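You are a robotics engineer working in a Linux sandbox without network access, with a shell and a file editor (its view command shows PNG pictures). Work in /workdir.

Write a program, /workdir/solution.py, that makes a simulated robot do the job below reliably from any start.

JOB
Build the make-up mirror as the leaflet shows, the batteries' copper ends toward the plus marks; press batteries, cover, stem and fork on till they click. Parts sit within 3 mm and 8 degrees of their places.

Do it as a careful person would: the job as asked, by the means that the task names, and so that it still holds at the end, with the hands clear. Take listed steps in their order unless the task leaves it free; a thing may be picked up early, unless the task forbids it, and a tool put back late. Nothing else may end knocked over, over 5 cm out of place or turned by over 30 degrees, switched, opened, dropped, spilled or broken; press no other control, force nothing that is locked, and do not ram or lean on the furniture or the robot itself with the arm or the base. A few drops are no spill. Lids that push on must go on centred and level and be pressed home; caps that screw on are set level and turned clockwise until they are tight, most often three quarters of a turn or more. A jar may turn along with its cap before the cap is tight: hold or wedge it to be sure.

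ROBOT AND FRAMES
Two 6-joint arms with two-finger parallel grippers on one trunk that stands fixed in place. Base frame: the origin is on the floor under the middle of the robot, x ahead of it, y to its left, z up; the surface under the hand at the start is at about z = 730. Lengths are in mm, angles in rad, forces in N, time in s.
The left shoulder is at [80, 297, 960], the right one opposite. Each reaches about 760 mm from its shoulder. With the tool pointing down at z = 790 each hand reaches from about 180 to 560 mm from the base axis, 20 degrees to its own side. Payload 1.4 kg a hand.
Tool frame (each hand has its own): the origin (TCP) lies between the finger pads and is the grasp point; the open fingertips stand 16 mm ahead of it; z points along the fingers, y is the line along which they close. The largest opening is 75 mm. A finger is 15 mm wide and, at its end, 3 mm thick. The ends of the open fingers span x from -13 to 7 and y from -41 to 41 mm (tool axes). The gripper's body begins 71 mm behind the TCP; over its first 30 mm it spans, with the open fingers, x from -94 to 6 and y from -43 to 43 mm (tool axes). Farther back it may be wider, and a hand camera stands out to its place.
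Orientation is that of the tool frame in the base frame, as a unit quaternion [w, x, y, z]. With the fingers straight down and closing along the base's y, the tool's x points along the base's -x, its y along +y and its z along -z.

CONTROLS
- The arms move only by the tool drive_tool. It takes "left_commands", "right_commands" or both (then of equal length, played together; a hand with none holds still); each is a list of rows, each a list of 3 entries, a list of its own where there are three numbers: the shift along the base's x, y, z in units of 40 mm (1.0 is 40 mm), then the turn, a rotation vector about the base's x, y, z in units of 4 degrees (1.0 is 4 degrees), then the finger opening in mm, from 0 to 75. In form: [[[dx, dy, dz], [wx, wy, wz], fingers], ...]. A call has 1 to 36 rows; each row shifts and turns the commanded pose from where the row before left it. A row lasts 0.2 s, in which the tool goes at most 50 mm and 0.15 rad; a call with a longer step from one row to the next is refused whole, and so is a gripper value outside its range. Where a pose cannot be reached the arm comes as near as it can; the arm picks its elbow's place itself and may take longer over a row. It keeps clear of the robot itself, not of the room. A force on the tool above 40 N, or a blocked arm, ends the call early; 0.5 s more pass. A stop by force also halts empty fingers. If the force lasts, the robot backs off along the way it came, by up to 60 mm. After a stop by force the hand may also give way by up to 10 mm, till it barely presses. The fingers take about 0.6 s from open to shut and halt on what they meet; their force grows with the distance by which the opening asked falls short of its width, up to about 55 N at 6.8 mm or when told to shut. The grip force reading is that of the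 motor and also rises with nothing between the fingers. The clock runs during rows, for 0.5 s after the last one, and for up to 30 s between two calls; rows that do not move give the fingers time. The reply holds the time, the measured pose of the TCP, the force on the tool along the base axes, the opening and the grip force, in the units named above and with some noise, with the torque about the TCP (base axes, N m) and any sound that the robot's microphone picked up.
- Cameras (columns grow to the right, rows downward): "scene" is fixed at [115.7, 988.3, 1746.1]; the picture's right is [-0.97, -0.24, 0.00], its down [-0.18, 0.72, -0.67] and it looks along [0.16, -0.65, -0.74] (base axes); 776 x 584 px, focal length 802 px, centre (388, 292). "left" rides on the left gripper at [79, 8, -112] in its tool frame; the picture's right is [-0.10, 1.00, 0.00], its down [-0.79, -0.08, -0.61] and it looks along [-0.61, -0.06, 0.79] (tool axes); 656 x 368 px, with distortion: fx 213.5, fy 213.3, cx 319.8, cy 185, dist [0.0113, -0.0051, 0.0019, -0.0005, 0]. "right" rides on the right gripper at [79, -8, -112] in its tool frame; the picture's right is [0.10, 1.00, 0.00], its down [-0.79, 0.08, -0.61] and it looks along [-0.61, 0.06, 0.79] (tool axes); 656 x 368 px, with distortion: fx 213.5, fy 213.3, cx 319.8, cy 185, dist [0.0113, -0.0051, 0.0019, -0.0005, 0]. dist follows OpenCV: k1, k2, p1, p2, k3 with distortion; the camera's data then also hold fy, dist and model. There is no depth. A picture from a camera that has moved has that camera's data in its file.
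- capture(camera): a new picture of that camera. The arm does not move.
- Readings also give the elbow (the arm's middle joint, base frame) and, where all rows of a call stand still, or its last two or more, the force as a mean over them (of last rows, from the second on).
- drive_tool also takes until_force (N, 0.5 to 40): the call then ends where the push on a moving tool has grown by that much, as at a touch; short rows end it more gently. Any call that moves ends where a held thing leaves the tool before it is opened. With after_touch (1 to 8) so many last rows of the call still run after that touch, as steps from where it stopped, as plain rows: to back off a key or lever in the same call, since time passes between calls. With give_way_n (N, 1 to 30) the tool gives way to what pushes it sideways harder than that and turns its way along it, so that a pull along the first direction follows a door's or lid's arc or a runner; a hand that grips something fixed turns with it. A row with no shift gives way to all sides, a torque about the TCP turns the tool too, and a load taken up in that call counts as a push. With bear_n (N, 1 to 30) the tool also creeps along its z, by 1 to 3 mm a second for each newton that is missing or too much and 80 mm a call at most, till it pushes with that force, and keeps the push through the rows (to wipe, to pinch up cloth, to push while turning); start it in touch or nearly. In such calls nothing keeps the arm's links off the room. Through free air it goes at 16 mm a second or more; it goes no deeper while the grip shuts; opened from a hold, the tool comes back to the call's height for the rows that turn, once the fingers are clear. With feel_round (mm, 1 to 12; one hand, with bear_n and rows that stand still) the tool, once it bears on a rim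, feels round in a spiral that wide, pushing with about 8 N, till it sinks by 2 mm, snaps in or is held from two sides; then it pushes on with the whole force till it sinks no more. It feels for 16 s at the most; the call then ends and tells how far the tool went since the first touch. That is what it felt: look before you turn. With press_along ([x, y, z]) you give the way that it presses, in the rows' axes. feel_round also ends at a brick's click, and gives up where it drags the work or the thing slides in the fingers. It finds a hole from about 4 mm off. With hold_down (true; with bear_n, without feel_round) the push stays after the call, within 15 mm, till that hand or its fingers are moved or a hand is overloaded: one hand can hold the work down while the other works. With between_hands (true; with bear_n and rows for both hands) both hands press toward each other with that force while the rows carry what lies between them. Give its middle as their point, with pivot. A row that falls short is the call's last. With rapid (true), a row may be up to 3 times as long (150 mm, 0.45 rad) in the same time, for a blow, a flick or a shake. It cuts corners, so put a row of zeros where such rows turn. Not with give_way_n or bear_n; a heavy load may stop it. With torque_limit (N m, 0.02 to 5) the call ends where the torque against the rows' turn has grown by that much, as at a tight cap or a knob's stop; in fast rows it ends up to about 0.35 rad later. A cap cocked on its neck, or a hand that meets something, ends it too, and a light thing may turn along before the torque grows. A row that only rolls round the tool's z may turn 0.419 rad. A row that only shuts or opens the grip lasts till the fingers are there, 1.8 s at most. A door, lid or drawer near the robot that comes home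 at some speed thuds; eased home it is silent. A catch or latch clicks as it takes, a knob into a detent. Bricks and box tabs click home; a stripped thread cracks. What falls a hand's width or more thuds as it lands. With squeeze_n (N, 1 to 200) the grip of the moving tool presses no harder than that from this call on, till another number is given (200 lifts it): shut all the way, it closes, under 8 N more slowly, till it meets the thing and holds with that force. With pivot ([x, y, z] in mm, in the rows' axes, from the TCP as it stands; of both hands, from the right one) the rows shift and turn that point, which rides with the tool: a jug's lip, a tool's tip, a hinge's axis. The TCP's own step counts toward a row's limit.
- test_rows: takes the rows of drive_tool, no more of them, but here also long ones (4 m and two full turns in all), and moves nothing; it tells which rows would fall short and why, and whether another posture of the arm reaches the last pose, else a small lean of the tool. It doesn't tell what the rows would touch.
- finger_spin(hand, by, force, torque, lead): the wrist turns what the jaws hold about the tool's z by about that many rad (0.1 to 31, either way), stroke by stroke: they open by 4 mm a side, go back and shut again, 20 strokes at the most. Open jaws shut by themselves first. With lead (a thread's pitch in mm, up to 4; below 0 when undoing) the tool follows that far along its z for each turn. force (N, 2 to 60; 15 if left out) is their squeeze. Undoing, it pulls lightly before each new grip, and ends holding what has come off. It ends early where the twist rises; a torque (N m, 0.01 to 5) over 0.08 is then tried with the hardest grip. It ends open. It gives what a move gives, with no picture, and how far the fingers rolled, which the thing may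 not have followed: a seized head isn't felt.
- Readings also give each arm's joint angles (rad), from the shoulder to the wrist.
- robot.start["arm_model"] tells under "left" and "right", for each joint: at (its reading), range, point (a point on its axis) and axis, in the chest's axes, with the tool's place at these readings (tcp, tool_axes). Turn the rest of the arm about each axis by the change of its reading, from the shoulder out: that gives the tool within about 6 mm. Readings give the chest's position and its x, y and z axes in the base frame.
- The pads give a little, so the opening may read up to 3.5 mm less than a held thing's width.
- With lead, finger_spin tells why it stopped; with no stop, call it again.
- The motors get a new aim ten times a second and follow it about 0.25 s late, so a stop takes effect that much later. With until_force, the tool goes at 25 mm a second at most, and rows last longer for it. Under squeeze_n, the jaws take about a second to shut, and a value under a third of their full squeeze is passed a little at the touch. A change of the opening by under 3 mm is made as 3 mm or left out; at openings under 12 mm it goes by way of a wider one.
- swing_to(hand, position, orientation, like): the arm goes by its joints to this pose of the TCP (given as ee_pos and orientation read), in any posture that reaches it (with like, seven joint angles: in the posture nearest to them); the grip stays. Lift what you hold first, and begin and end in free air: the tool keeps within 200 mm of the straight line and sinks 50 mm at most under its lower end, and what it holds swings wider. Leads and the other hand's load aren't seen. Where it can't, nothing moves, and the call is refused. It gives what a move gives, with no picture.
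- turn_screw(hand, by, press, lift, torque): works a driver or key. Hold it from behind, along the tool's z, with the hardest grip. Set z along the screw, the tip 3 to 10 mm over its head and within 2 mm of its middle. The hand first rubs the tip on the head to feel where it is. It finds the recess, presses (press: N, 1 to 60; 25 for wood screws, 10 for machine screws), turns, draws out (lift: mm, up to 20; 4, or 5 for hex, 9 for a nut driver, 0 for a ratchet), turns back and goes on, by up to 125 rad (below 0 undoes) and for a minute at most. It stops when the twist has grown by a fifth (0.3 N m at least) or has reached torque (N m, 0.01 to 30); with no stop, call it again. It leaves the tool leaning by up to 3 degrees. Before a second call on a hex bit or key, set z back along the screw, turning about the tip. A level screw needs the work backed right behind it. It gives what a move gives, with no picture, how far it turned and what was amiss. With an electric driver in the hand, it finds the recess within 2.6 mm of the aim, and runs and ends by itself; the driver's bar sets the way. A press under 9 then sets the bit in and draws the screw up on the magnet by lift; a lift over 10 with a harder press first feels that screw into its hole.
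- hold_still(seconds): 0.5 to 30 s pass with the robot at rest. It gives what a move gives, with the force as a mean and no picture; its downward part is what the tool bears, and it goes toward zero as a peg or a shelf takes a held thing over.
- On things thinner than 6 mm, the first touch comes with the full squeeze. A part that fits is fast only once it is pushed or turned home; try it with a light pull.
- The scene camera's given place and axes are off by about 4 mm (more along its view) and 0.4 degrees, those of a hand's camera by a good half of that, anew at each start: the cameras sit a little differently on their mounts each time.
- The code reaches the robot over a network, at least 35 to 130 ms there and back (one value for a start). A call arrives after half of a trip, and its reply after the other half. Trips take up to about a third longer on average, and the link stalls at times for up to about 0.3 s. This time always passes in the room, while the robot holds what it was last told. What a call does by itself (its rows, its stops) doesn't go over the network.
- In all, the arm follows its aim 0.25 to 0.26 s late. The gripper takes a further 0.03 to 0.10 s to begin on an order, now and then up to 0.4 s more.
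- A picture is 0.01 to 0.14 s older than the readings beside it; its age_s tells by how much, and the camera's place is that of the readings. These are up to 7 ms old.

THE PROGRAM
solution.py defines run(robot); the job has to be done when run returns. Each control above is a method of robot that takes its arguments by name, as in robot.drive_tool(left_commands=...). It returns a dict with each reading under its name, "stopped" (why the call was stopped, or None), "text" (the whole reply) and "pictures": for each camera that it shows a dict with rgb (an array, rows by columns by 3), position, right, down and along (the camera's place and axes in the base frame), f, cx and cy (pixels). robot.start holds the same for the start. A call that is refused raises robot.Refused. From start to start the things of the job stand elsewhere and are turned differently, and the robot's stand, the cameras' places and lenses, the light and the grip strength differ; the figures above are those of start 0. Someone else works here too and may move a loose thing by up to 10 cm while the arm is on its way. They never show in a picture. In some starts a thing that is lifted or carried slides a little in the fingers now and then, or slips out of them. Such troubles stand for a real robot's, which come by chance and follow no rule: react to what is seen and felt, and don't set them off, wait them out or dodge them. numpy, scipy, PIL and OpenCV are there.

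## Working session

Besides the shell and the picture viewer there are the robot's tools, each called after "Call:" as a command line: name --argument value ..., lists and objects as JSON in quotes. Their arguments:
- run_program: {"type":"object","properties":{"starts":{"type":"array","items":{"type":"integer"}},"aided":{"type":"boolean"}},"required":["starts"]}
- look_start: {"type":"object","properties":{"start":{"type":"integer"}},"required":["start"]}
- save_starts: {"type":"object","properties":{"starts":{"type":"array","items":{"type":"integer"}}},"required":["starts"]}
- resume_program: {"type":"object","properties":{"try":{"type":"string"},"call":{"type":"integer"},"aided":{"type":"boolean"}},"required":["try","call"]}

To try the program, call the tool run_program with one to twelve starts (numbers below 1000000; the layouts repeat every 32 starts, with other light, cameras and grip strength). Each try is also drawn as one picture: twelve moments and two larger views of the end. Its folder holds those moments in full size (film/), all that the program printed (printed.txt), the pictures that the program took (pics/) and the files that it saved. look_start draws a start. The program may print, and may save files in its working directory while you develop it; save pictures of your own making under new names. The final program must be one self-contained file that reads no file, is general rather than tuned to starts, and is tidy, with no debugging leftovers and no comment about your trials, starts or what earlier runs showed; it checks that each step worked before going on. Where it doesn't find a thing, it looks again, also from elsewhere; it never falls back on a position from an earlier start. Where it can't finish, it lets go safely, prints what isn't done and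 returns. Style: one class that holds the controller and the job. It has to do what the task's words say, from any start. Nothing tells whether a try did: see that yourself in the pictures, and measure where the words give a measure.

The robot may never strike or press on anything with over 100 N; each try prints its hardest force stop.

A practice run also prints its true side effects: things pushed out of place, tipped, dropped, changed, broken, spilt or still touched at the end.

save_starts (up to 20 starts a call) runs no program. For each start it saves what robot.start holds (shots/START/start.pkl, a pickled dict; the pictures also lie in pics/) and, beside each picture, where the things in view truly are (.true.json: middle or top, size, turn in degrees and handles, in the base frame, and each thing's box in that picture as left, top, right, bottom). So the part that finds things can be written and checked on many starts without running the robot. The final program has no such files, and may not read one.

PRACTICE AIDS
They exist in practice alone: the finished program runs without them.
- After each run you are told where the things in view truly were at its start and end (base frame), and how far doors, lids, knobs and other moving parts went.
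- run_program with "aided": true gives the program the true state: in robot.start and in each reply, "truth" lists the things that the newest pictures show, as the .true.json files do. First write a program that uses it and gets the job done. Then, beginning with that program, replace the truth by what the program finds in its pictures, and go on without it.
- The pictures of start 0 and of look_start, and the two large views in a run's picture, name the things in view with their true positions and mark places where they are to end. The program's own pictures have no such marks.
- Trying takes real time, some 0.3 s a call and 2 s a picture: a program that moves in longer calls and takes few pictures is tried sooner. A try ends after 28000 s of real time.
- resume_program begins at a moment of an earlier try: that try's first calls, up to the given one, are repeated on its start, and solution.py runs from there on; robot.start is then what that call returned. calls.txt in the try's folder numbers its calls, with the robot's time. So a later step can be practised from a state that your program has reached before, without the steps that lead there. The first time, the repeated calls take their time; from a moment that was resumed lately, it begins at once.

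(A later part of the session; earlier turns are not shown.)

```bash
cd /workdir && cat src/c_vision.py
```

```text
# ---------------------------------------------------------------- pictures
# A view holds a picture, its lens, the camera's pose in the room and, as screens, the shapes that block its sight.

def ramp(x, zero, one):
    return np.clip((x - zero) / (one - zero), 0, 1)


def material_maps(image):
    """How much each pixel looks like each material."""
    r, g, b = np.moveaxis(image, -1, 0)
    total = r + g + b
    warm, green = (r - b) / (total + 0.1), (g - (r + b) / 2) / (total + 0.1)
    yellow = cv2.GaussianBlur(np.log((g + 0.03) ** 2 / ((r + 0.03) * (b + 0.03))), (0, 0), 0.6)
    floor = (np.abs(warm) > 0.08) & (total > 0.8)
    if floor.sum() > 2000:
        light, yellow = total / np.percentile(total[floor], 60), yellow - np.median((yellow + 0.06 * (warm < 0))[floor])
    else:
        light, yellow = total / 2, yellow - 0.13
    blue = ramp(warm, -0.02, -0.09) * ramp(green, 0.08, 0.04)
    wood = ramp(warm, 0.07, 0.13) * ramp(green, -0.025, -0.005)
    maps = {BLUE: blue, PINK: (1 - blue) * (1 - wood) * ramp(total, 0.45, 0.9),
            WHITE: ramp(np.abs(warm - 0.012), 0.085, 0.045) * ramp(light, 0.4, 0.7) * ramp(green, 0.06, 0.03),
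            BRASS: ramp(warm, 0.02, 0.08) * (0.25 + 0.75 * ramp(yellow, 0.03, 0.14)), GREEN: ramp(green, 0.05, 0.11) * ramp(warm, 0.1, 0.03),
            COPPER: ramp(warm, 0.05, 0.15) * np.maximum(ramp(green, 0.005, -0.02), 0.6 * ramp(light, 0.8, 0.55))}
    return {material: m.astype(np.float32) for material, m in maps.items()}


def develop(picture):
    image = cv2.GaussianBlur(np.asarray(picture['rgb'], np.float32) / 255, (0, 0), 0.6)
    return dict(image=image, maps=material_maps(image), dist=picture['dist'],
                focal=np.array([picture['f'], picture['fy']]), centre=np.array([picture['cx'], picture['cy']]) - 0.5)


def project(view, points):
    """Pixels of points that are given in the camera's frame."""
    x, y = np.moveaxis(points[..., :2] / np.maximum(points[..., 2:], 1e-3), -1, 0)
    k1, k2, p1, p2, k3 = view.dist
    r = np.minimum(x * x + y * y, 4.0)
    gain = 1 + r * (k1 + r * (k2 + r * k3))
    bent = np.stack([x * gain + 2 * p1 * x * y + p2 * (r + 2 * x * x), y * gain + p1 * (r + 2 * y * y) + 2 * p2 * x * y], -1)
    return bent * view.focal + view.centre


def in_picture(view, points, border=3):
    pixels = project(view, points)
    return (points[..., 2] > 20) & ((pixels > border) & (pixels < np.array(view.image.shape[1::-1]) - 1 - border)).all(-1)


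def sample(image, pixels):
    pixels = pixels.astype(np.float32)
    return cv2.remap(image, pixels[..., 0], pixels[..., 1], cv2.INTER_LINEAR, borderMode=cv2.BORDER_REPLICATE)


def unscreened(view, points, but=None, more=0.0):
    """Which points, given in the camera's frame, no screen of the view hides; that named by but is left out."""
    centres = carry(inverse(view.camera), view.balls[:, :3])
    ahead = unit(points) @ centres.T
    along = np.clip(ahead, 0, norm(points)[:, None])
    free = (along * (along - 2 * ahead) + norm(centres) ** 2 > view.balls[:, 3] ** 2).all(1)
    for name, shape, T, grow in view.screens:
        if name != but and free.any():
            grow += more
            back = inverse(T) @ view.camera
            local = carry(back, points[free])
            ends = (np.array([shape.low - grow, shape.high + grow])[:, None] - local) / (back[:3, 3] - local + 1e-9)
            near = np.maximum(ends.min(0).max(1), 0) < np.minimum(ends.max(0).min(1), 1)
            free[np.flatnonzero(free)[near]] = ~screened(shape, local[near], back[:3, 3], grow)
    return free


def visible_bits(view, name, shape, M):
    """The bits of edge that show when the shape has the pose M in the camera's frame, about one for every two pixels."""
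    eye = inverse(M)[:3, 3]
    bits = shape.bits
    rays = unit(eye - bits[:, :3])
    a, b = (rays * bits[:, 6:9]).sum(1), (rays * bits[:, 9:12]).sum(1)
    bend = (bits[:, 6:9] * bits[:, 9:12]).sum(1)
    rim = a * b < 0
    i = np.flatnonzero(rim | (((bend < 0.85) | (bend > 0.99999)) & (a > 0) & (b > 0)))
    i = i[in_picture(view, carry(M, bits[i, :3]))]
    points = carry(M, bits[i, :3])
    pixels = project(view, points)
    along = (project(view, points + 0.1 * bits[i, 3:6] @ M[:3, :3].T) - pixels) * 10
    run = np.cumsum(np.minimum(norm(along) * bits[i, 13], 6))
    keep = np.flatnonzero(np.diff(run // 2, prepend=0) > 0)
    length = np.diff(run[keep], prepend=0)
    free = ~screened(shape, bits[i[keep], :3], eye, -0.25)
    free[free] = unscreened(view, points[keep[free]], name)
    keep, i = keep[free], i[keep[free]]
    across = unit(along[keep])[:, ::-1] * (1, -1)
    normal = unit(np.abs(b[i])[:, None] * bits[i, 6:9] + np.abs(a[i])[:, None] * bits[i, 9:12])
    outward = project(view, points[keep] + 0.1 * normal @ M[:3, :3].T) - pixels[keep]
    across *= np.where((across * outward).sum(1) < 0, -1, 1)[:, None]
    return Record(local=bits[i, :3], points=points[keep], pixels=pixels[keep], across=across, rim=rim[i],
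                  material=bits[i, 12].astype(int), length=length[free])


def edge_evidence(view, seen, offsets):
    """For each bit and each offset across it: the colour step there, and how well it fits the bit, from 0 to 1."""
    pitch = offsets[1] - offsets[0]
    near, far = max(1, round(1 / pitch)), max(1, round(2.5 / pitch))
    wide = offsets[0] + pitch * np.arange(-far, len(offsets) + far)
    pixels = seen.pixels[:, None] + wide[:, None] * seen.across[:, None]
    beside = seen.across[:, None, ::-1] * (1, -1)
    colours = sum(sample(view.image, pixels + k * beside) for k in (-1, 0, 1)) / 3

    def rise(profile, span):
        return profile[:, far + span:len(wide) - far + span] - profile[:, far - span:len(wide) - far - span]

    step = norm(rise(colours, near))
    strength = 1 - np.exp(-np.maximum(step - 0.02, 0) / 0.15)
    fit = 0.45 * strength
    for material, likeness in view.maps.items():
        mine = seen.rim & (seen.material == material)
        if mine.any():
            fit[mine] = strength[mine] * np.maximum(0.35 - 0.65 * rise(sample(likeness, pixels[mine]), far), 0)
    return step, fit


def gather(terms, D, reach, pitch):
    """Stacks the evidence of all terms about the pose D, with how each bit moves across itself as D is twisted."""
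    offsets = steps(-reach, reach, pitch)
    rows = []
    for view, name, shape, before, after in terms:
        seen = visible_bits(view, name, shape, before @ D @ after)
        if len(seen.local):
            pull = np.stack([((project(view, seen.points + 0.1 * axis) - seen.pixels) * seen.across).sum(1) * 10
                             for axis in (before @ D)[:3, :3].T], 1)
            rows.append((np.c_[pull, np.cross(carry(after, seen.local), pull)], np.minimum(seen.length, 3) / 3, seen.rim,
                         *edge_evidence(view, seen, offsets)))
    if not rows:
        return None
    J, weight, rim, step, fit = (np.concatenate(column) for column in zip(*rows))
    return Record(J=J, weight=weight, rim=rim, step=step, fit=fit, offsets=offsets)


def search(found, prior, gone, random):
    """The twist that best lays the bits on the evidence, found by breeding random tries."""
    pick = random.permutation(len(found.J))[:350]
    J, weight = found.J[pick], found.weight[pick] * min(1.0, 60 / found.weight[pick].sum())
    pitch, reach = found.offsets[1] - found.offsets[0], found.offsets[-1]
    moved = (J.T * weight) @ J / weight.sum()
    best = np.zeros((1, 6))
    for spread, brood, keep in ((0.4, 1200, 40), (0.2, 20, 30), (0.1, 20, 16), (0.05, 25, 8), (0.025, 30, 1)):
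        blur = max(0.4 * spread * reach / pitch, 0.6)
        table = cv2.GaussianBlur(cv2.dilate(found.fit[pick], np.ones((1, int(blur) * 2 + 1))), (0, 1), blur)
        table = np.pad(table, ((0, 0), (1, 1)), constant_values=table.mean()) * weight[:, None]
        root = np.linalg.cholesky(np.linalg.inv(3 * moved / (spread * reach) ** 2 + prior * (0.4 / spread)))
        tries = np.vstack([best, np.repeat(best, brood, 0) + random.normal(size=(len(best) * brood, 6)) @ root.T])
        columns = np.clip(np.rint((tries @ J.T + reach) / pitch).astype(int) + 1, 0, table.shape[1] - 1)
        score = table[np.arange(len(J)), columns].sum(1) - 0.5 * (((tries + gone) @ prior) * (tries + gone)).sum(1)
        best = tries[np.argsort(-score)[:keep]]
    return best[0]


def polish(found, prior, gone):
    """The twist that draws the bits onto their nearest fitting colour steps, and the information that these give.
    Blur makes a whole outline look a little too wide or too narrow, which is fitted as a seventh value."""
    a, b, c = found.step[:, :-2], found.step[:, 1:-1], found.step[:, 2:]
    peak = (b >= a) & (b > c)
    reach, pitch = found.offsets[-1], found.offsets[1] - found.offsets[0]
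    at = np.where(peak, found.offsets[1:-1] + pitch * 0.5 * (a - c) / np.minimum(a - 2 * b + c, -1e-6), 0)
    merit = peak * found.fit[:, 1:-1]
    choice = np.arange(len(at)), (merit * np.exp(-(at / reach) ** 2 * 1.5)).argmax(1)
    at, d, J, prior = at[choice], np.zeros(7), np.c_[found.J, found.rim], np.pad(prior, (0, 1))
    for scale in (reach / 2, reach / 4, 0.5, 0.5):
        weight = found.weight * merit[choice] / (1 + ((at - J @ d) / scale) ** 2)
        information = (J.T * weight) @ J + np.diag([0] * 6 + [0.3 ** -2])
        d = np.linalg.solve(information + prior, J.T @ (weight * at) - prior[:, :6] @ gone)
    hits = merit[choice] * np.exp(-0.5 * ((at - J @ d) / 0.7) ** 2)
    return d[:6], (information - np.outer(information[6], information[6]) / information[6, 6])[:6, :6], hits


def register(terms, spread, random):
    """Fits one pose D to the pictures, given that it lies about so far (6 values or a covariance) from none.

    A term (view, name, shape, before, after) says that the shape shows at before @ D @ after in the view's camera.
    The result's score is the mean fit of the outline, from 0 to 1, its support the count of bits that were seen,
    and its merit the evidence for it less what its unlikeliness costs."""
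    cover = np.diag(np.square(spread)) if np.ndim(spread) == 1 else spread
    prior, D = np.linalg.inv(cover), np.eye(4)
    nothing = Record(pose=D, score=0.0, support=0.0, merit=-99.0, information=np.zeros((6, 6)))
    found = gather(terms, D, 1, 1)
    if found is None:
        return nothing
    reach = np.clip(2.8 * np.sqrt(np.percentile(((found.J @ cover) * found.J).sum(1), 80)), 4, 60)
    while reach >= 4 and found is not None:
        D = D @ twist(search(gather(terms, D, round(reach), 1.0), prior, untwist(D), random))
        found, reach = gather(terms, D, 1, 1), reach / 3
    for reach in (3, 2, 2):
        found = gather(terms, D, reach, 0.5)
        if found is None:
            return nothing
        d, information, hits = polish(found, prior, untwist(D))
        D = D @ twist(d)
    evidence, support = hits @ found.weight, found.weight.sum()
    return Record(pose=D, score=evidence / (found.weight @ np.where(found.rim, 1, 0.45)), support=support, information=information,
                  merit=evidence * min(1, 60 / support) - 0.5 * untwist(D) @ prior @ untwist(D))


def stem_roll(view, M):
    """How far the square ends show the stem to be turned about its axis from the pose M, and how much that betters their fit."""
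    rolls, merits = steps(-44, 44, 2) * DEG, []
    for roll in rolls:
        seen, merit = visible_bits(view, 'stem', STEM_SQUARES, M @ turn(2, roll)), 0.0
        for sign in (1, -1) if len(seen.local) else ():
            merit += sign * edge_evidence(view, seen, steps(-1, 1, 0.5))[1].mean(1) @ np.minimum(seen.length, 4)
            seen.across = seen.across[:, ::-1] * (1, -1)
        merits.append(merit)
    return rolls[np.argmax(merits)], max(merits) - merits[np.argmin(np.abs(rolls))]


# ---------------------------------------------------------------- finding things

def relief(things):
    """A map of the heights of the table and of all that is low in the given shapes and poses, one pixel to the mm."""
    heights = np.full((2 * MAP, 2 * MAP), TABLE, np.float32)
    solids = [carry(T, s.corners) for shape, T in things for s in shape.solids]
    for corners in sorted(solids, key=lambda c: c[:, 2].max()):
        top = corners[:, 2].max()
        if top < BOARD + 50:
            cv2.fillConvexPoly(heights, cv2.convexHull(np.rint(corners[:, :2] + MAP).astype(np.int32)), top + (top > BOARD + 1))
    return heights


def ground(heights, points):
    """The heights of a relief under the points."""
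    pixels = np.clip(np.rint(points[..., :2] + MAP), 0, 2 * MAP - 1).astype(int)
    return heights[pixels[..., 1], pixels[..., 0]]


def settled(heights, kind, T):
    """The pose in which a thing comes to rest on a relief when it is let down from the pose T."""
    middle = middle_of(kind, T)
    for reach in (0.4, 0.12, 0.03):
        tilts = shift(*middle) @ twist(np.c_[np.zeros((81, 3)), np.transpose(grid(*[np.linspace(-reach, reach, 9)] * 2)), np.zeros(81)])
        tries = tilts @ shift(*-middle) @ T
        points = carry(tries, SHAPES[kind].bits[::2, :3])
        lifts = (ground(heights, points) - points[..., 2]).max(1)
        best = np.argmin(lifts + 2 * norm(untwist(tilts)[:, 3:]))
        T, middle = shift(z=lifts[best]) @ tries[best], middle + (0, 0, lifts[best])
    return T


def plan(views, points, materials, but=None):
    """For each material, how much the points (rows by columns) look like it on the whole; and how many views show them."""
    sums, count = np.zeros((len(materials),) + points.shape[:2], np.float32), np.zeros(points.shape[:2], np.float32)
    for view in views:
        local = carry(inverse(view.camera), points)
        free = in_picture(view, local)
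        free[free] = unscreened(view, local[free], but, 3.0)
        pixels, weight = project(view, local), free * np.minimum(1, (380 / norm(local)) ** 2)
        sums += weight * np.array([sample(view.maps[m], pixels) for m in materials])
        count += weight
    return sums / np.maximum(count, 0.3), count


def stamp(polygons, pitch, size, grow=0):
    """A picture of convex polygons, grown by so much, about its middle."""
    picture = np.zeros((8 * size + 4, 8 * size + 4), np.uint8)
    for corners in polygons:
        hull = cv2.convexHull(np.rint(corners[:, :2] * 4 / pitch + 4 * size + 1.5).astype(np.int32))
        cv2.fillConvexPoly(picture, hull, 1)
        cv2.polylines(picture, [hull], True, 1, 1 + round(8 * grow / pitch))
    return cv2.resize(picture.astype(np.float32), (2 * size + 1, 2 * size + 1), interpolation=cv2.INTER_AREA)


def likely_places(views, solids, period, frame, points, allowed, count, but=None, rim=(5, 15)):
    """Poses on the level of a frame, with their scores, at which the footprint of solids best fits the views' colours."""
    xs, ys, pitch = points[0, :, 0], points[:, 0, 1], points[0, 1, 0] - points[0, 0, 0]
    materials = sorted({s.material for s in solids} & set(views[0].maps))
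    likeness, seen = plan(views, carry(frame, points), materials, but)
    seen = np.minimum(seen / 0.3, 1)
    size, angles = int((max(norm(s.corners[:, :2]).max() for s in solids) + rim[1]) / pitch) + 1, np.arange(0, period, 6) * DEG
    scores = np.zeros((len(angles), len(ys), len(xs)))
    for k, angle in enumerate(angles):
        for material, layer in zip(materials, likeness):
            polygons = [carry(turn(2, angle), s.corners) for s in solids if s.material == material]
            inside, around = stamp(polygons, pitch, size), stamp(polygons, pitch, size, rim[1]) - stamp(polygons, pitch, size, rim[0])
            for sign, kernel in ((1, inside), (-1, around)):
                total, share = (cv2.filter2D(m, -1, kernel / kernel.sum(), borderType=cv2.BORDER_CONSTANT) for m in (layer, seen))
                scores[k] += sign * allowed * total / np.maximum(share, 0.6) / len(materials)
    places = []
    for _ in range(count):
        k, row, column = np.unravel_index(scores.argmax(), scores.shape)
        places.append((scores[k, row, column], frame @ shift(xs[column], ys[row]) @ turn(2, angles[k])))
        apart = np.abs((angles - angles[k] + period * DEG / 2) % (period * DEG) - period * DEG / 2)
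        scores[(apart < 45 * DEG)[:, None, None] & (np.hypot(xs[None] - xs[column], ys[:, None] - ys[row]) < 30)] = -1
    return places


def best_views(views, name, point, count):
    """Those of the views that show the point best, from different sides."""
    def shows(view):
        local = carry(inverse(view.camera), point[None])
        return in_picture(view, local, 12)[0] and unscreened(view, local, name)[0]

    left, chosen = [v for v in views if shows(v)], []
    while left and len(chosen) < count:
        rays, taken = ([v.camera[:3, 3] - point for v in group] for group in (left, chosen))
        alike = [max([unit(r) @ unit(t) for t in taken] + [0]) for r in rays]
        chosen.append(left.pop(np.argmin(norm(np.array(rays)) * (1 + np.array(alike) ** 8))))
    return chosen


def fit_thing(views, name, kind, T, spread, random):
    """Fits a thing that stands near the pose T; the spread is that of its middle, along and about the room's axes."""
    middle = shift(*middle_of(kind, T))
    fit = register([(v, name, SHAPES[kind], inverse(v.camera) @ middle, inverse(middle) @ T) for v in views], spread, random)
    fit.pose = middle @ fit.pose @ inverse(middle) @ T
    return fit


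def level(xs, ys):
    return np.stack(np.broadcast_arrays(xs[None], ys[:, None], 0.0), -1)


def seek(views, board, heights, name, kind, random, around=None, reach=0, known=(), count=4):
    """Fits of a thing that lies on a relief: at the known poses, and within reach of a point or else on and near the board."""
    if around is None:
        points = level(steps(-480, 480, 4), steps(TABLE_EDGE, 330, 4))
        allowed = norm(np.maximum(np.abs(points[..., :2]) - (330, 150), 0)) < 125
    else:
        x, y, _ = carry(inverse(board), around[None])[0]
        wide = reach + norm(SHAPES[kind].high - SHAPES[kind].low) / 2 + 15
        points = level(steps(x - wide, x + wide, 2.5), steps(max(y - wide, TABLE_EDGE), y + wide, 2.5))
        allowed = norm(points[..., :2] - (x, y)) < reach
    floor = cv2.GaussianBlur(ground(heights, carry(board, points)), (0, 0), 4) - BOARD
    places, fits = [], []
    for rest, period in RESTS[kind]:
        solids = placed(rest, SHAPES[kind]).solids
        height = max(s.corners[:, 2].max() for s in solids) / 2
        solids = [s for s in solids if s.corners[:, 2].min() < height < s.corners[:, 2].max()]
        points[..., 2] = floor + height
        places += [(likeness, place @ rest) for likeness, place in likely_places(views, solids, period, board, points, allowed, count, name)]
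    most = max(likeness for likeness, _ in places)
    places = [(likeness, settled(heights, kind, T)) for likeness, T in places if likeness > max(0.12, 0.6 * most)]
    for likeness, T in places + [(most, T) for T in known]:
        fits.append(fit_thing(best_views(views, name, middle_of(kind, T), 4), name, kind, T, np.r_[4, 4, 2.5, np.array([5, 5, 6]) * DEG], random))
        fits[-1].merit = fits[-1].score * min(1, fits[-1].support / 60) + 0.3 * likeness
    return fits


def find_board(views):
    points = level(steps(0, 900, 8), steps(-700, 700, 8))
    place = likely_places(views, SHAPES['board'].solids, 180, shift(z=BOARD), points, 1, 1, rim=(5, 50))[0][1]
    return place @ turn(2, PI if place[1, 0] > 0 else 0)


def find_leaflet(views, board, random):
    """The leaflet leans back from its lower edge, which shows as the near side of a white patch on the table."""
    points = level(steps(-450, 450, 5), steps(120, 420, 5)) + (0, 0, TABLE - BOARD)
    white = plan(views, carry(board, points), [WHITE], 'leaflet')[0][0]
    sheet, before = [oblong(210, (-96, -76), 0)], [oblong(240, (-120, -98), 0), oblong((-240, -215), (-98, -76), 0), oblong((215, 240), (-98, -76), 0)]
    angles = steps(-36, 36, 1.5) * DEG
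    kernels = [[stamp([carry(turn(2, a), p + (0, 96, 0)) for p in polygons], 5, 52) for polygons in (sheet, before)] for a in angles]
    scores = np.array([cv2.filter2D(white, -1, a / a.sum() - b / b.sum(), borderType=cv2.BORDER_CONSTANT) for a, b in kernels])
    k, row, column = np.unravel_index(scores.argmax(), scores.shape)
    T = board @ shift(*points[row, column]) @ turn(2, angles[k]) @ shift(0, 96)
    return fit_thing(best_views(views, 'leaflet', carry(T, np.array([[0, -60, 70]]))[0], 6), 'leaflet', 'leaflet', T,
                     np.r_[6, 10, 0.5, np.array([0.1, 0.1, 2]) * DEG], random).pose
```

```bash
cd /workdir && cat src/d_motion.py
```

```text
# What is learnt about the robot and the room as the job goes on, as one vector with its covariance: for each arm the
# error of its foot, of its joints' zeros and of its camera's mount, and a stray error of the joints that fades as they
# move; then how far the board, the base and each part lie from where they were first put down in the model.
FOOT, ZERO, MOUNT, STRAY = ({h: slice(24 * i + 6 * k, 24 * i + 6 * k + 6) for i, h in enumerate(HANDS)} for k in range(4))
PLACE = {name: slice(48 + 6 * i, 54 + 6 * i) for i, name in enumerate(('board', 'base', *PARTS))}
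STRAY_SPREAD = np.array([0.07, 0.07, 0.08, 0.13, 0.13, 0.13]) * DEG
ARM_GUESS = np.r_[0, 0, 0, 0, -0.8 * DEG, np.zeros(19)]
ARM_ROOT = np.diag(np.r_[4.5, 5, 2.5, np.array([0.3, 0.3, 0.1, 0.6, 0.5, 0.5, 2.6, 1.5, 2.4]) * DEG, 1.7, 1.7, 2.2, [0.2 * DEG] * 3, STRAY_SPREAD])
ARM_ROOT[[0, 2], 9] = 6.5, -1.2

# What keeps each arm from its orders, beside friction, is learnt apart: a standing error of each joint and the weight in the hand.
TRAIL_SPREAD = np.r_[np.array([0.06, 0.2, 0.15, 0.12, 0.1, 0.06]) * DEG, 0]
TRAIL_NOISE = np.array([0.2, 0.24, 0.3, 0.28, 0.16, 0.18]) * DEG
NUDGES = np.transpose(grid(*[np.array([0, -0.4, 0.4, -0.75, 0.75, -1.2, 1.2]) * DEG] * 6))


def spread(place, angle):
    """A spread for each of a pose's six values, from mm and degrees; each may be one number or three."""
    return np.r_[place + np.zeros(3), angle * np.full(3, DEG)]


# How far a part may slide in the fingers, in the tool's axes, and how far a thing may be shoved and still be followed.
SLIDE = spread((4, 0.3, 4), (1, 10, 1))
SHOVE = spread((7, 7, 2), (4, 4, 10))

# How far even a good fit in one picture may be off.
BLUR = {'board': spread(0.4, 0.08), 'base': spread((0.15, 0.15, 0.3), 0.1)}


class Failure(Exception):
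    """A step did not work out."""


class MirrorBuilder:
    """The controller and the job."""

    def __init__(self, robot):
        self.robot = robot
        self.reply = robot.start
        self.random = np.random.default_rng(0)
        self.state = np.r_[ARM_GUESS, ARM_GUESS, np.zeros(6 * len(PLACE))]
        self.doubt = np.zeros((len(self.state),) * 2)
        self.doubt[:24, :24] = self.doubt[24:48, 24:48] = ARM_ROOT @ ARM_ROOT.T
        self.commanded = {h: self.read_pose(h) for h in HANDS}
        self.order = {h: backward(h, self.commanded[h]) for h in HANDS}
        self.trail = {h: np.zeros(7) for h in HANDS}
        self.trail_doubt = {h: np.diag(TRAIL_SPREAD ** 2) for h in HANDS}
        self.last_seen_at = {h: self.motors(h) for h in HANDS}
        self.opening = {h: 75.0 for h in HANDS}
        self.grips = {kind: grips(kind) for kind in ALIKE}
        self.things = {}
        self.lost, self.done = set(), set()
        self.hold, self.taken_at, self.failed_holds = None, None, []
        self.heard_click, self.finishing_tries = False, 0
        self.seat_of = {'first battery': ('base', shift(-64, 13, 33)), 'second battery': ('base', shift(-64, -13, 33)),
                        'cover': ('base', shift(-64, 0, 22)), 'dish': ('base', shift(64, 0, 22)), 'stem': ('base', shift(z=22)),
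                        'fork': ('stem', shift(z=84)), 'mirror': ('fork', shift(z=88))}
        self.put('stand', 'stand', np.eye(4))
        self.mount = {}
        for h in HANDS:
            picture = robot.capture(camera=h)['pictures'][h]
            axes = Rotation.from_matrix(np.array([picture[k] for k in ('right', 'down', 'along')]).T)
            self.mount[h] = inverse(self.commanded[h]) @ pose(axes.as_matrix(), picture['position'])

    # ------------------------------------------------------------ where the arms are

    def read_pose(self, hand):
        w, x, y, z = self.reply[hand + '_orientation']
        return pose(Rotation.from_quat([x, y, z, w]).as_matrix(), self.reply[hand + '_ee_pos'])

    def motors(self, hand):
        """The joint readings, refined by the reading of the tool's place, which has more digits."""
        q = joints_from_reading(hand, self.reply[hand + '_joint angles'])
        at = forward(hand, q)[:3, 3]
        J = jacobian(hand, q, at)[:3]
        return q + J.T @ np.linalg.solve(J @ J.T + 2e4 * np.eye(3), self.reply[hand + '_ee_pos'] - at)

    def gap(self, hand):
        return self.reply[hand + '_finger_gap']

    def bent(self, hand):
        """The motors' angles with what the links bend beyond them."""
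        q = self.motors(hand)
        lag = self.order[hand] - q
        lag[0] = np.clip(lag[0], -0.6 * DEG, 0.6 * DEG)
        return q + SAG * burden(hand, q) - GIVE * lag

    def posture(self, hand):
        """The true angles of the joints."""
        return self.bent(hand) + self.state[ZERO[hand]] + self.state[STRAY[hand]]

    def foot(self, hand, state=None):
        at = shift(*SHOULDER[hand])
        return at @ twist((self.state if state is None else state)[..., FOOT[hand]]) @ inverse(at)

    def tool(self, hand, q=None):
        """The true pose of the tool, now or in the postures q."""
        return self.foot(hand) @ forward(hand, self.posture(hand) if q is None else q)

    def solve(self, hand, T):
        return backward(hand, inverse(self.foot(hand)) @ T)

    def eye(self, hand, state=None):
        """The camera's pose in the tool's frame."""
        return self.mount[hand] @ twist((self.state if state is None else state)[..., MOUNT[hand]])

    # ------------------------------------------------------------ where the things are

    def put(self, name, kind, T, doubt=None, anchor=None, frame=None):
        """Starts afresh on a thing's pose, with a doubt as for looseness. It rides on its anchor, a hand or a thing."""
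        self.things[name] = Record(kind=kind, anchor=anchor, home=inverse(self.where(anchor)) @ T)
        if name in PLACE:
            at = PLACE[name]
            self.state[at] = self.doubt[at, :] = self.doubt[:, at] = 0
            self.loosen(name, doubt, frame)

    def looseness(self, name, doubt, frame=None):
        """The covariance of a thing's moving by about so much along and about the axes of a frame, or the room's at its middle."""
        T = self.where(name)
        frame = shift(*middle_of(self.things[name].kind, T)) if frame is None else frame
        root = untwist(inverse(T) @ frame @ twist(np.diag(doubt) * 1e-3) @ inverse(frame) @ T).T * 1e3
        return root @ root.T

    def loosen(self, name, doubt, frame=None):
        self.doubt[PLACE[name], PLACE[name]] += self.looseness(name, doubt, frame)

    def reckon_turned(self, name, R):
        """Takes a thing to be turned by R in its own frame from how it was known."""
        at, axes = PLACE[name], np.kron(np.eye(2), R[:3, :3])
        self.things[name].home = self.things[name].home @ R
        self.state[at], self.doubt[at] = self.state[at] @ axes, axes.T @ self.doubt[at]
        self.doubt[:, at] = self.doubt[:, at] @ axes

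    def where(self, name, state=None, bents=None):
        """The pose in the room of a thing or of a hand's tool: as known now, or for other states and readings."""
        state = self.state if state is None else state
        if name is None:
            return np.eye(4)
        if name in HANDS:
            q = (bents[name] if bents else self.bent(name)) + state[..., ZERO[name]] + state[..., STRAY[name]]
            return self.foot(name, state) @ forward(name, q)
        return self.where(self.things[name].anchor, state, bents) @ self.on_anchor(name, state)

    def on_anchor(self, name, state=None):
        home = self.things[name].home
        return home @ twist((self.state if state is None else state)[..., PLACE[name]]) if name in PLACE else home

    def held(self, hand):
        """The name of what the hand holds, or None."""
        return next((name for name, thing in self.things.items() if thing.anchor == hand), None)

    def known(self, name):
        """Whether a thing's place is known, and that of all it rides on."""
        return name not in self.things or name not in self.lost and self.known(self.things[name].anchor)

    def scenery(self, *but):
        """The shapes and poses of the things that are not in a hand, by name."""
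        return {name: (SHAPES[t.kind], self.where(name)) for name, t in self.things.items() if t.anchor not in HANDS and name not in but}

    def floor(self, *but):
        """The relief of all things whose place is known."""
        return relief([thing for name, thing in self.scenery(*but).items() if self.known(name)])

    # ------------------------------------------------------------ keeping clear

    def load(self, hand):
        """The balls that ride on the tool: the hand's own, and points on what it holds."""
        name = self.held(hand)
        if name is None:
            return hand_balls(hand, self.opening[hand])
        return np.vstack([hand_balls(hand, self.gap(hand)), surface_balls(self.things[name].kind, self.on_anchor(name))])

    def balls(self, hand, q, on_tool):
        centres, radii = arm_balls(hand, q, on_tool)
        return carry(self.foot(hand), centres), radii

    def clearance(self, hand, q, on_tool=None, scenery=None, alone=False, cap=35.0, give=0.0):
        """For each posture, how far the arm is from the table and the board (lowered by give), from the things,
        from its own shoulder and, unless alone, from the other arm."""
        centres, radii = self.balls(hand, q, self.load(hand) if on_tool is None else on_tool)
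        least = np.minimum((centres[..., 2] - radii).min(-1) - TABLE + give, cap)
        for name, (shape, T) in (self.scenery() if scenery is None else scenery).items():
            T = shift(z=-give) @ T if name == 'board' else T
            corners = carry(T, shape.corners)
            near = ((centres > corners.min(0) - cap - radii[:, None]) & (centres < corners.max(0) + cap + radii[:, None])).all(-1)
            i, j = np.nonzero(near)
            local = carry(inverse(T), centres[i, j])
            near = np.maximum(local - shape.high, shape.low - local).max(1) - radii[j] < least[i]
            i, j, local = i[near], j[near], local[near]
            for k in range(0, len(i), 20000):
                np.minimum.at(least, i[k:k + 20000], distance(shape, local[k:k + 20000]) - radii[j[k:k + 20000]])
        few = np.flatnonzero((radii > 12) | (np.arange(len(radii)) % 7 == 0))
        low, outer = few[few < len(ARM_BALLS[1])], few[few >= len(ARM_BALLS[1]) + len(ARM_BALLS[2])]
        apart = norm(centres[:, low, None] - centres[:, None, outer]) - radii[low, None] - radii[outer]
        least = np.minimum(least, np.where(apart < 0, apart, cap).min((1, 2)))
        if not alone:
            other = other_hand(hand)
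            theirs, their_radii = self.balls(other, self.posture(other), self.load(other))
            for k in np.flatnonzero((their_radii > 12) | (np.arange(len(theirs)) % 7 == 0)):
                least = np.minimum(least, (norm(centres[:, few] - theirs[k]) - radii[few]).min(-1) - their_radii[k] - 25)
        return least

    def between(self, hand, a, b, step=35.0):
        """Postures from a (left out) to b, such that the tool goes at most about so far from one to the next."""
        T = forward(hand, a + np.linspace(0, 1, 13)[:, None] * (b - a))
        d = untwist(inverse(T[:-1]) @ T[1:])
        count = int(np.ceil(max(norm(d[:, :3]).max(), norm(d[:, 3:]).max() * 320, 0.01) * 12 / step))
        return a + np.linspace(0, 1, count + 1)[1:, None] * (b - a)

    def route(self, hand, goal, tries=50):
        """Postures by way of which the arm gets to the goal with room to spare, or None. Ways are grown from both ends."""
        on_tool, scenery, margin = self.load(hand), self.scenery(), 28.0
        ends = np.array([self.posture(hand), goal])
        room, tips = self.clearance(hand, ends), self.tool(hand, ends)[:, :3, 3]

        def roomy(q):
            away = norm(self.tool(hand, q)[:, None, :3, 3] - tips)
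            return self.clearance(hand, q, on_tool, scenery) >= np.minimum(margin, (room - 2 + margin / 140 * away).min(1))

        def free(a, b):
            path = self.between(hand, a, b, 20)
            return roomy(path[::-4]).all() and roomy(path).all()

        def shortened(way):
            k = next(k for k in range(len(way) - 1, 0, -1) if k == 1 or free(way[0], way[k]))
            return [way[k]] + (shortened(way[k:]) if k < len(way) - 1 else [])

        if room[1] < 0:
            return None
        if free(*ends):
            return [goal]
        trees = [[ends[0]]], [[ends[1]]]
        for attempt in range(tries):
            side = attempt % 2
            way = trees[side][self.random.integers(len(trees[side]))]
            T, by = self.tool(hand, way[-1]), self.random.uniform(0, 1, (3, 40))
            vias = np.vstack([self.solve(hand, shift(z=120 * by[0]) @ T @ shift(z=-80 * by[1])),
                              way[-1] + by[0, :, None] * (HIGH - way[-1]) * (0, 1, 1, 0, 0, 0) + 0.4 * by[2, :, None] * self.random.normal(size=(40, 6))])
            vias = np.clip(vias, LOWEST, HIGHEST)
            merit = self.clearance(hand, vias, on_tool, scenery, cap=90.0) - 15 * (norm(vias - way[-1]) + norm(vias - ends[1 - side]))
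            via = next((v for v in vias[np.argsort(-merit)[:48:6]] if free(way[-1], v)), None)
            if via is not None:
                trees[side].append(way + [via])
                for other in sorted(trees[1 - side], key=lambda w: -self.tool(hand, w[-1])[2, 3] + 50 * norm(w[-1] - via))[:4]:
                    if free(via, other[-1]):
                        return shortened((way + [via] + other[::-1])[::1 - 2 * side])
            if attempt > 8:
                margin = max(8.0, margin - 0.8)
        return None

    # ------------------------------------------------------------ moving

    def send(self, hand, orders, opening=None, rest=1, **options):
        """Sends these angles to the motors, one set a row; tells whether all rows ran."""
        if opening is not None:
            self.opening[hand] = float(np.clip(opening, 0, 75))
        rows = []
        for goal in list(orders) + [None] * rest:
            goal = self.order[hand] if goal is None else np.clip(goal, LOWEST - SLACK, HIGHEST + SLACK)
            for q in self.between(hand, self.order[hand], goal, 45):
                T, last = forward(hand, q), self.commanded[hand]
                turned = Rotation.from_matrix(T[:3, :3] @ last[:3, :3].T).as_rotvec()
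                rows.append([((T[:3, 3] - last[:3, 3]) / 40).tolist(), (turned / (4 * DEG)).tolist(), self.opening[hand]])
                self.order[hand], self.commanded[hand] = q, T
        for k in range(0, len(rows), 36):
            self.reply = self.robot.drive_tool(**{hand + '_commands': rows[k:k + 36]}, **options)
            self.heard_click |= 'snap' in self.reply['text']
            if self.reply['stopped'] or 'short by' in self.reply['text']:
                self.take_over(hand)
                if self.held(hand):
                    self.check_grip(self.held(hand))
                return False
        return True

    def take_over(self, hand):
        """After rows that did not run as told, makes the pose that the tool has its commanded one."""
        T = self.read_pose(hand)
        if not self.reply['stopped']:
            with suppress(self.robot.Refused):
                self.reply = self.robot.swing_to(hand=hand, position=self.reply[hand + '_ee_pos'], orientation=self.reply[hand + '_orientation'])
        self.commanded[hand], self.order[hand] = T, backward(hand, T)

    def lever(self, hand, q, point):
        """How a point of the room that rides with the tool shifts and turns with each joint."""
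        return jacobian(hand, q, carry(inverse(self.foot(hand)), point[None])[0])

    def leaning(self, hand, q, point):
        """How far the motors have to be told beyond the posture q for the point to push down with one newton."""
        return -self.lever(hand, q, point)[2] / STIFFNESS

    def trailing(self, hand, q):
        """The matrix that turns what is learnt of an arm into how far its joints stay behind their orders in the posture q."""
        name = self.held(hand)
        load = middle_of(self.things[name].kind, self.tool(hand, q) @ self.on_anchor(name)) if name else None
        return np.c_[np.eye(6), -self.leaning(hand, q, load) if name else np.zeros(6)]

    def order_for(self, hand, q, heading):
        """What the motors have to be told for the joints to come to rest at q, each from the side that its heading gives."""
        torques = burden(hand, q)
        friction = (FRICTION + LOAD_FRICTION * np.abs(torques)) * (1 + GIVE) * heading
        return q - self.state[ZERO[hand]] - self.state[STRAY[hand]] - SAG * torques + friction + self.trailing(hand, q) @ self.trail[hand]

    def follow(self, hand, path, opening=None, free=False, **options):
        """Follows the postures of a path. If it runs slowly through free air, it teaches how the joints trail."""
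        start = turned = last = self.posture(hand)
        heading, orders = np.zeros(6), []
        for q in path:
            moves = np.abs(q - last) > 0.15 * DEG
            turned = np.where(moves & (np.sign(q - last) != heading), last, turned)
            heading, last = np.where(moves, np.sign(q - last), heading), np.where(moves, q, last)
            orders.append(self.order_for(hand, np.where(heading, q, start), heading))
        if not self.send(hand, orders, opening, **options):
            raise Failure('the %s arm was held up' % hand)
        now, doubt = self.posture(hand), self.trail_doubt[hand]
        doubt += np.diag(np.square(TRAIL_SPREAD)) * min(0.01 + 0.3 * norm(now - start), 0.3)
        ran = free & ((now - turned) * heading > 0.25 * DEG) & ((last - turned) * heading > 0.5 * DEG)
        H, error = self.trailing(hand, now)[ran], (path[-1] - now)[ran]
        cover = H @ doubt @ H.T + np.diag(TRAIL_NOISE[ran] ** 2)
        gain, limit = doubt @ H.T @ np.linalg.inv(cover), 2.5 * np.sqrt(np.diag(cover))
        self.trail[hand] += gain @ np.clip(error, -limit, limit)
        doubt -= gain @ H @ doubt

    def line(self, hand, start, goal, step):
        """The postures on the tool's straight way from one pose (left out) to another."""
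        d = untwist(inverse(start) @ goal)
        count = int(max(norm(d[:3]), 200 * norm(d[3:])) / step) + 1
        return self.solve(hand, start @ twist(np.linspace(0, 1, count + 1)[1:, None] * d))

    def glide(self, hand, T, step=5.0, free=True, **options):
        self.follow(hand, self.line(hand, self.tool(hand), T, step), free=free, **options)

    def trim(self, hand, goal, frame, within):
        """Corrects the tool's pose until the origin of a frame in the room, carried along from the goal, is within so much
        along its axes. A joint that moves at all jumps, so only those are moved that are worth their scatter."""
        for _ in range(4):
            q, now = self.posture(hand), self.tool(hand) @ inverse(goal) @ frame
            error = untwist(inverse(now) @ frame) / spread(within, 2)
            if norm(error[:3]) < 1:
                break
            J = np.kron(np.eye(2), frame[:3, :3].T) @ self.lever(hand, q, now[:3, 3]) / spread(within, 2)[:, None]
            costs = norm(NUDGES @ J.T - error) ** 2 + (NUDGES != 0) @ (norm(J.T) * TRAIL_NOISE) ** 2
            self.follow(hand, [q + 1.15 * NUDGES[np.argmin(costs)]])

    def reach(self, hand, goal, opening=None, tries=50):
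        """Moves an arm to a posture if there is a free way; tells whether there was."""
        way = self.route(hand, goal, tries)
        if way:
            stops = [self.posture(hand)] + way
            path = np.vstack(stops[:1] + [self.between(hand, a, b, 18 if self.held(hand) else 35) for a, b in zip(stops, way)])
            self.follow(hand, np.vstack([path[1:-1], self.between(hand, path[-2], goal, 12)]), opening)
        return bool(way)

    def travel(self, hand, goal, opening=None):
        """Moves an arm to a posture, with the other taken out of its way if need be."""
        if not self.reach(hand, goal, opening, 12):
            self.park(other_hand(hand))
            if not self.reach(hand, goal, opening):
                raise Failure('no free way for the %s arm' % hand)

    def park(self, hand):
        """Takes an arm out of the other's way."""
        goal = HIGH + (0.75 if hand == 'left' else -0.75, 0, 0, 0, 0, 0)
        if np.abs(self.posture(hand) - goal).max() > 0.1:
            self.reach(hand, goal)
```

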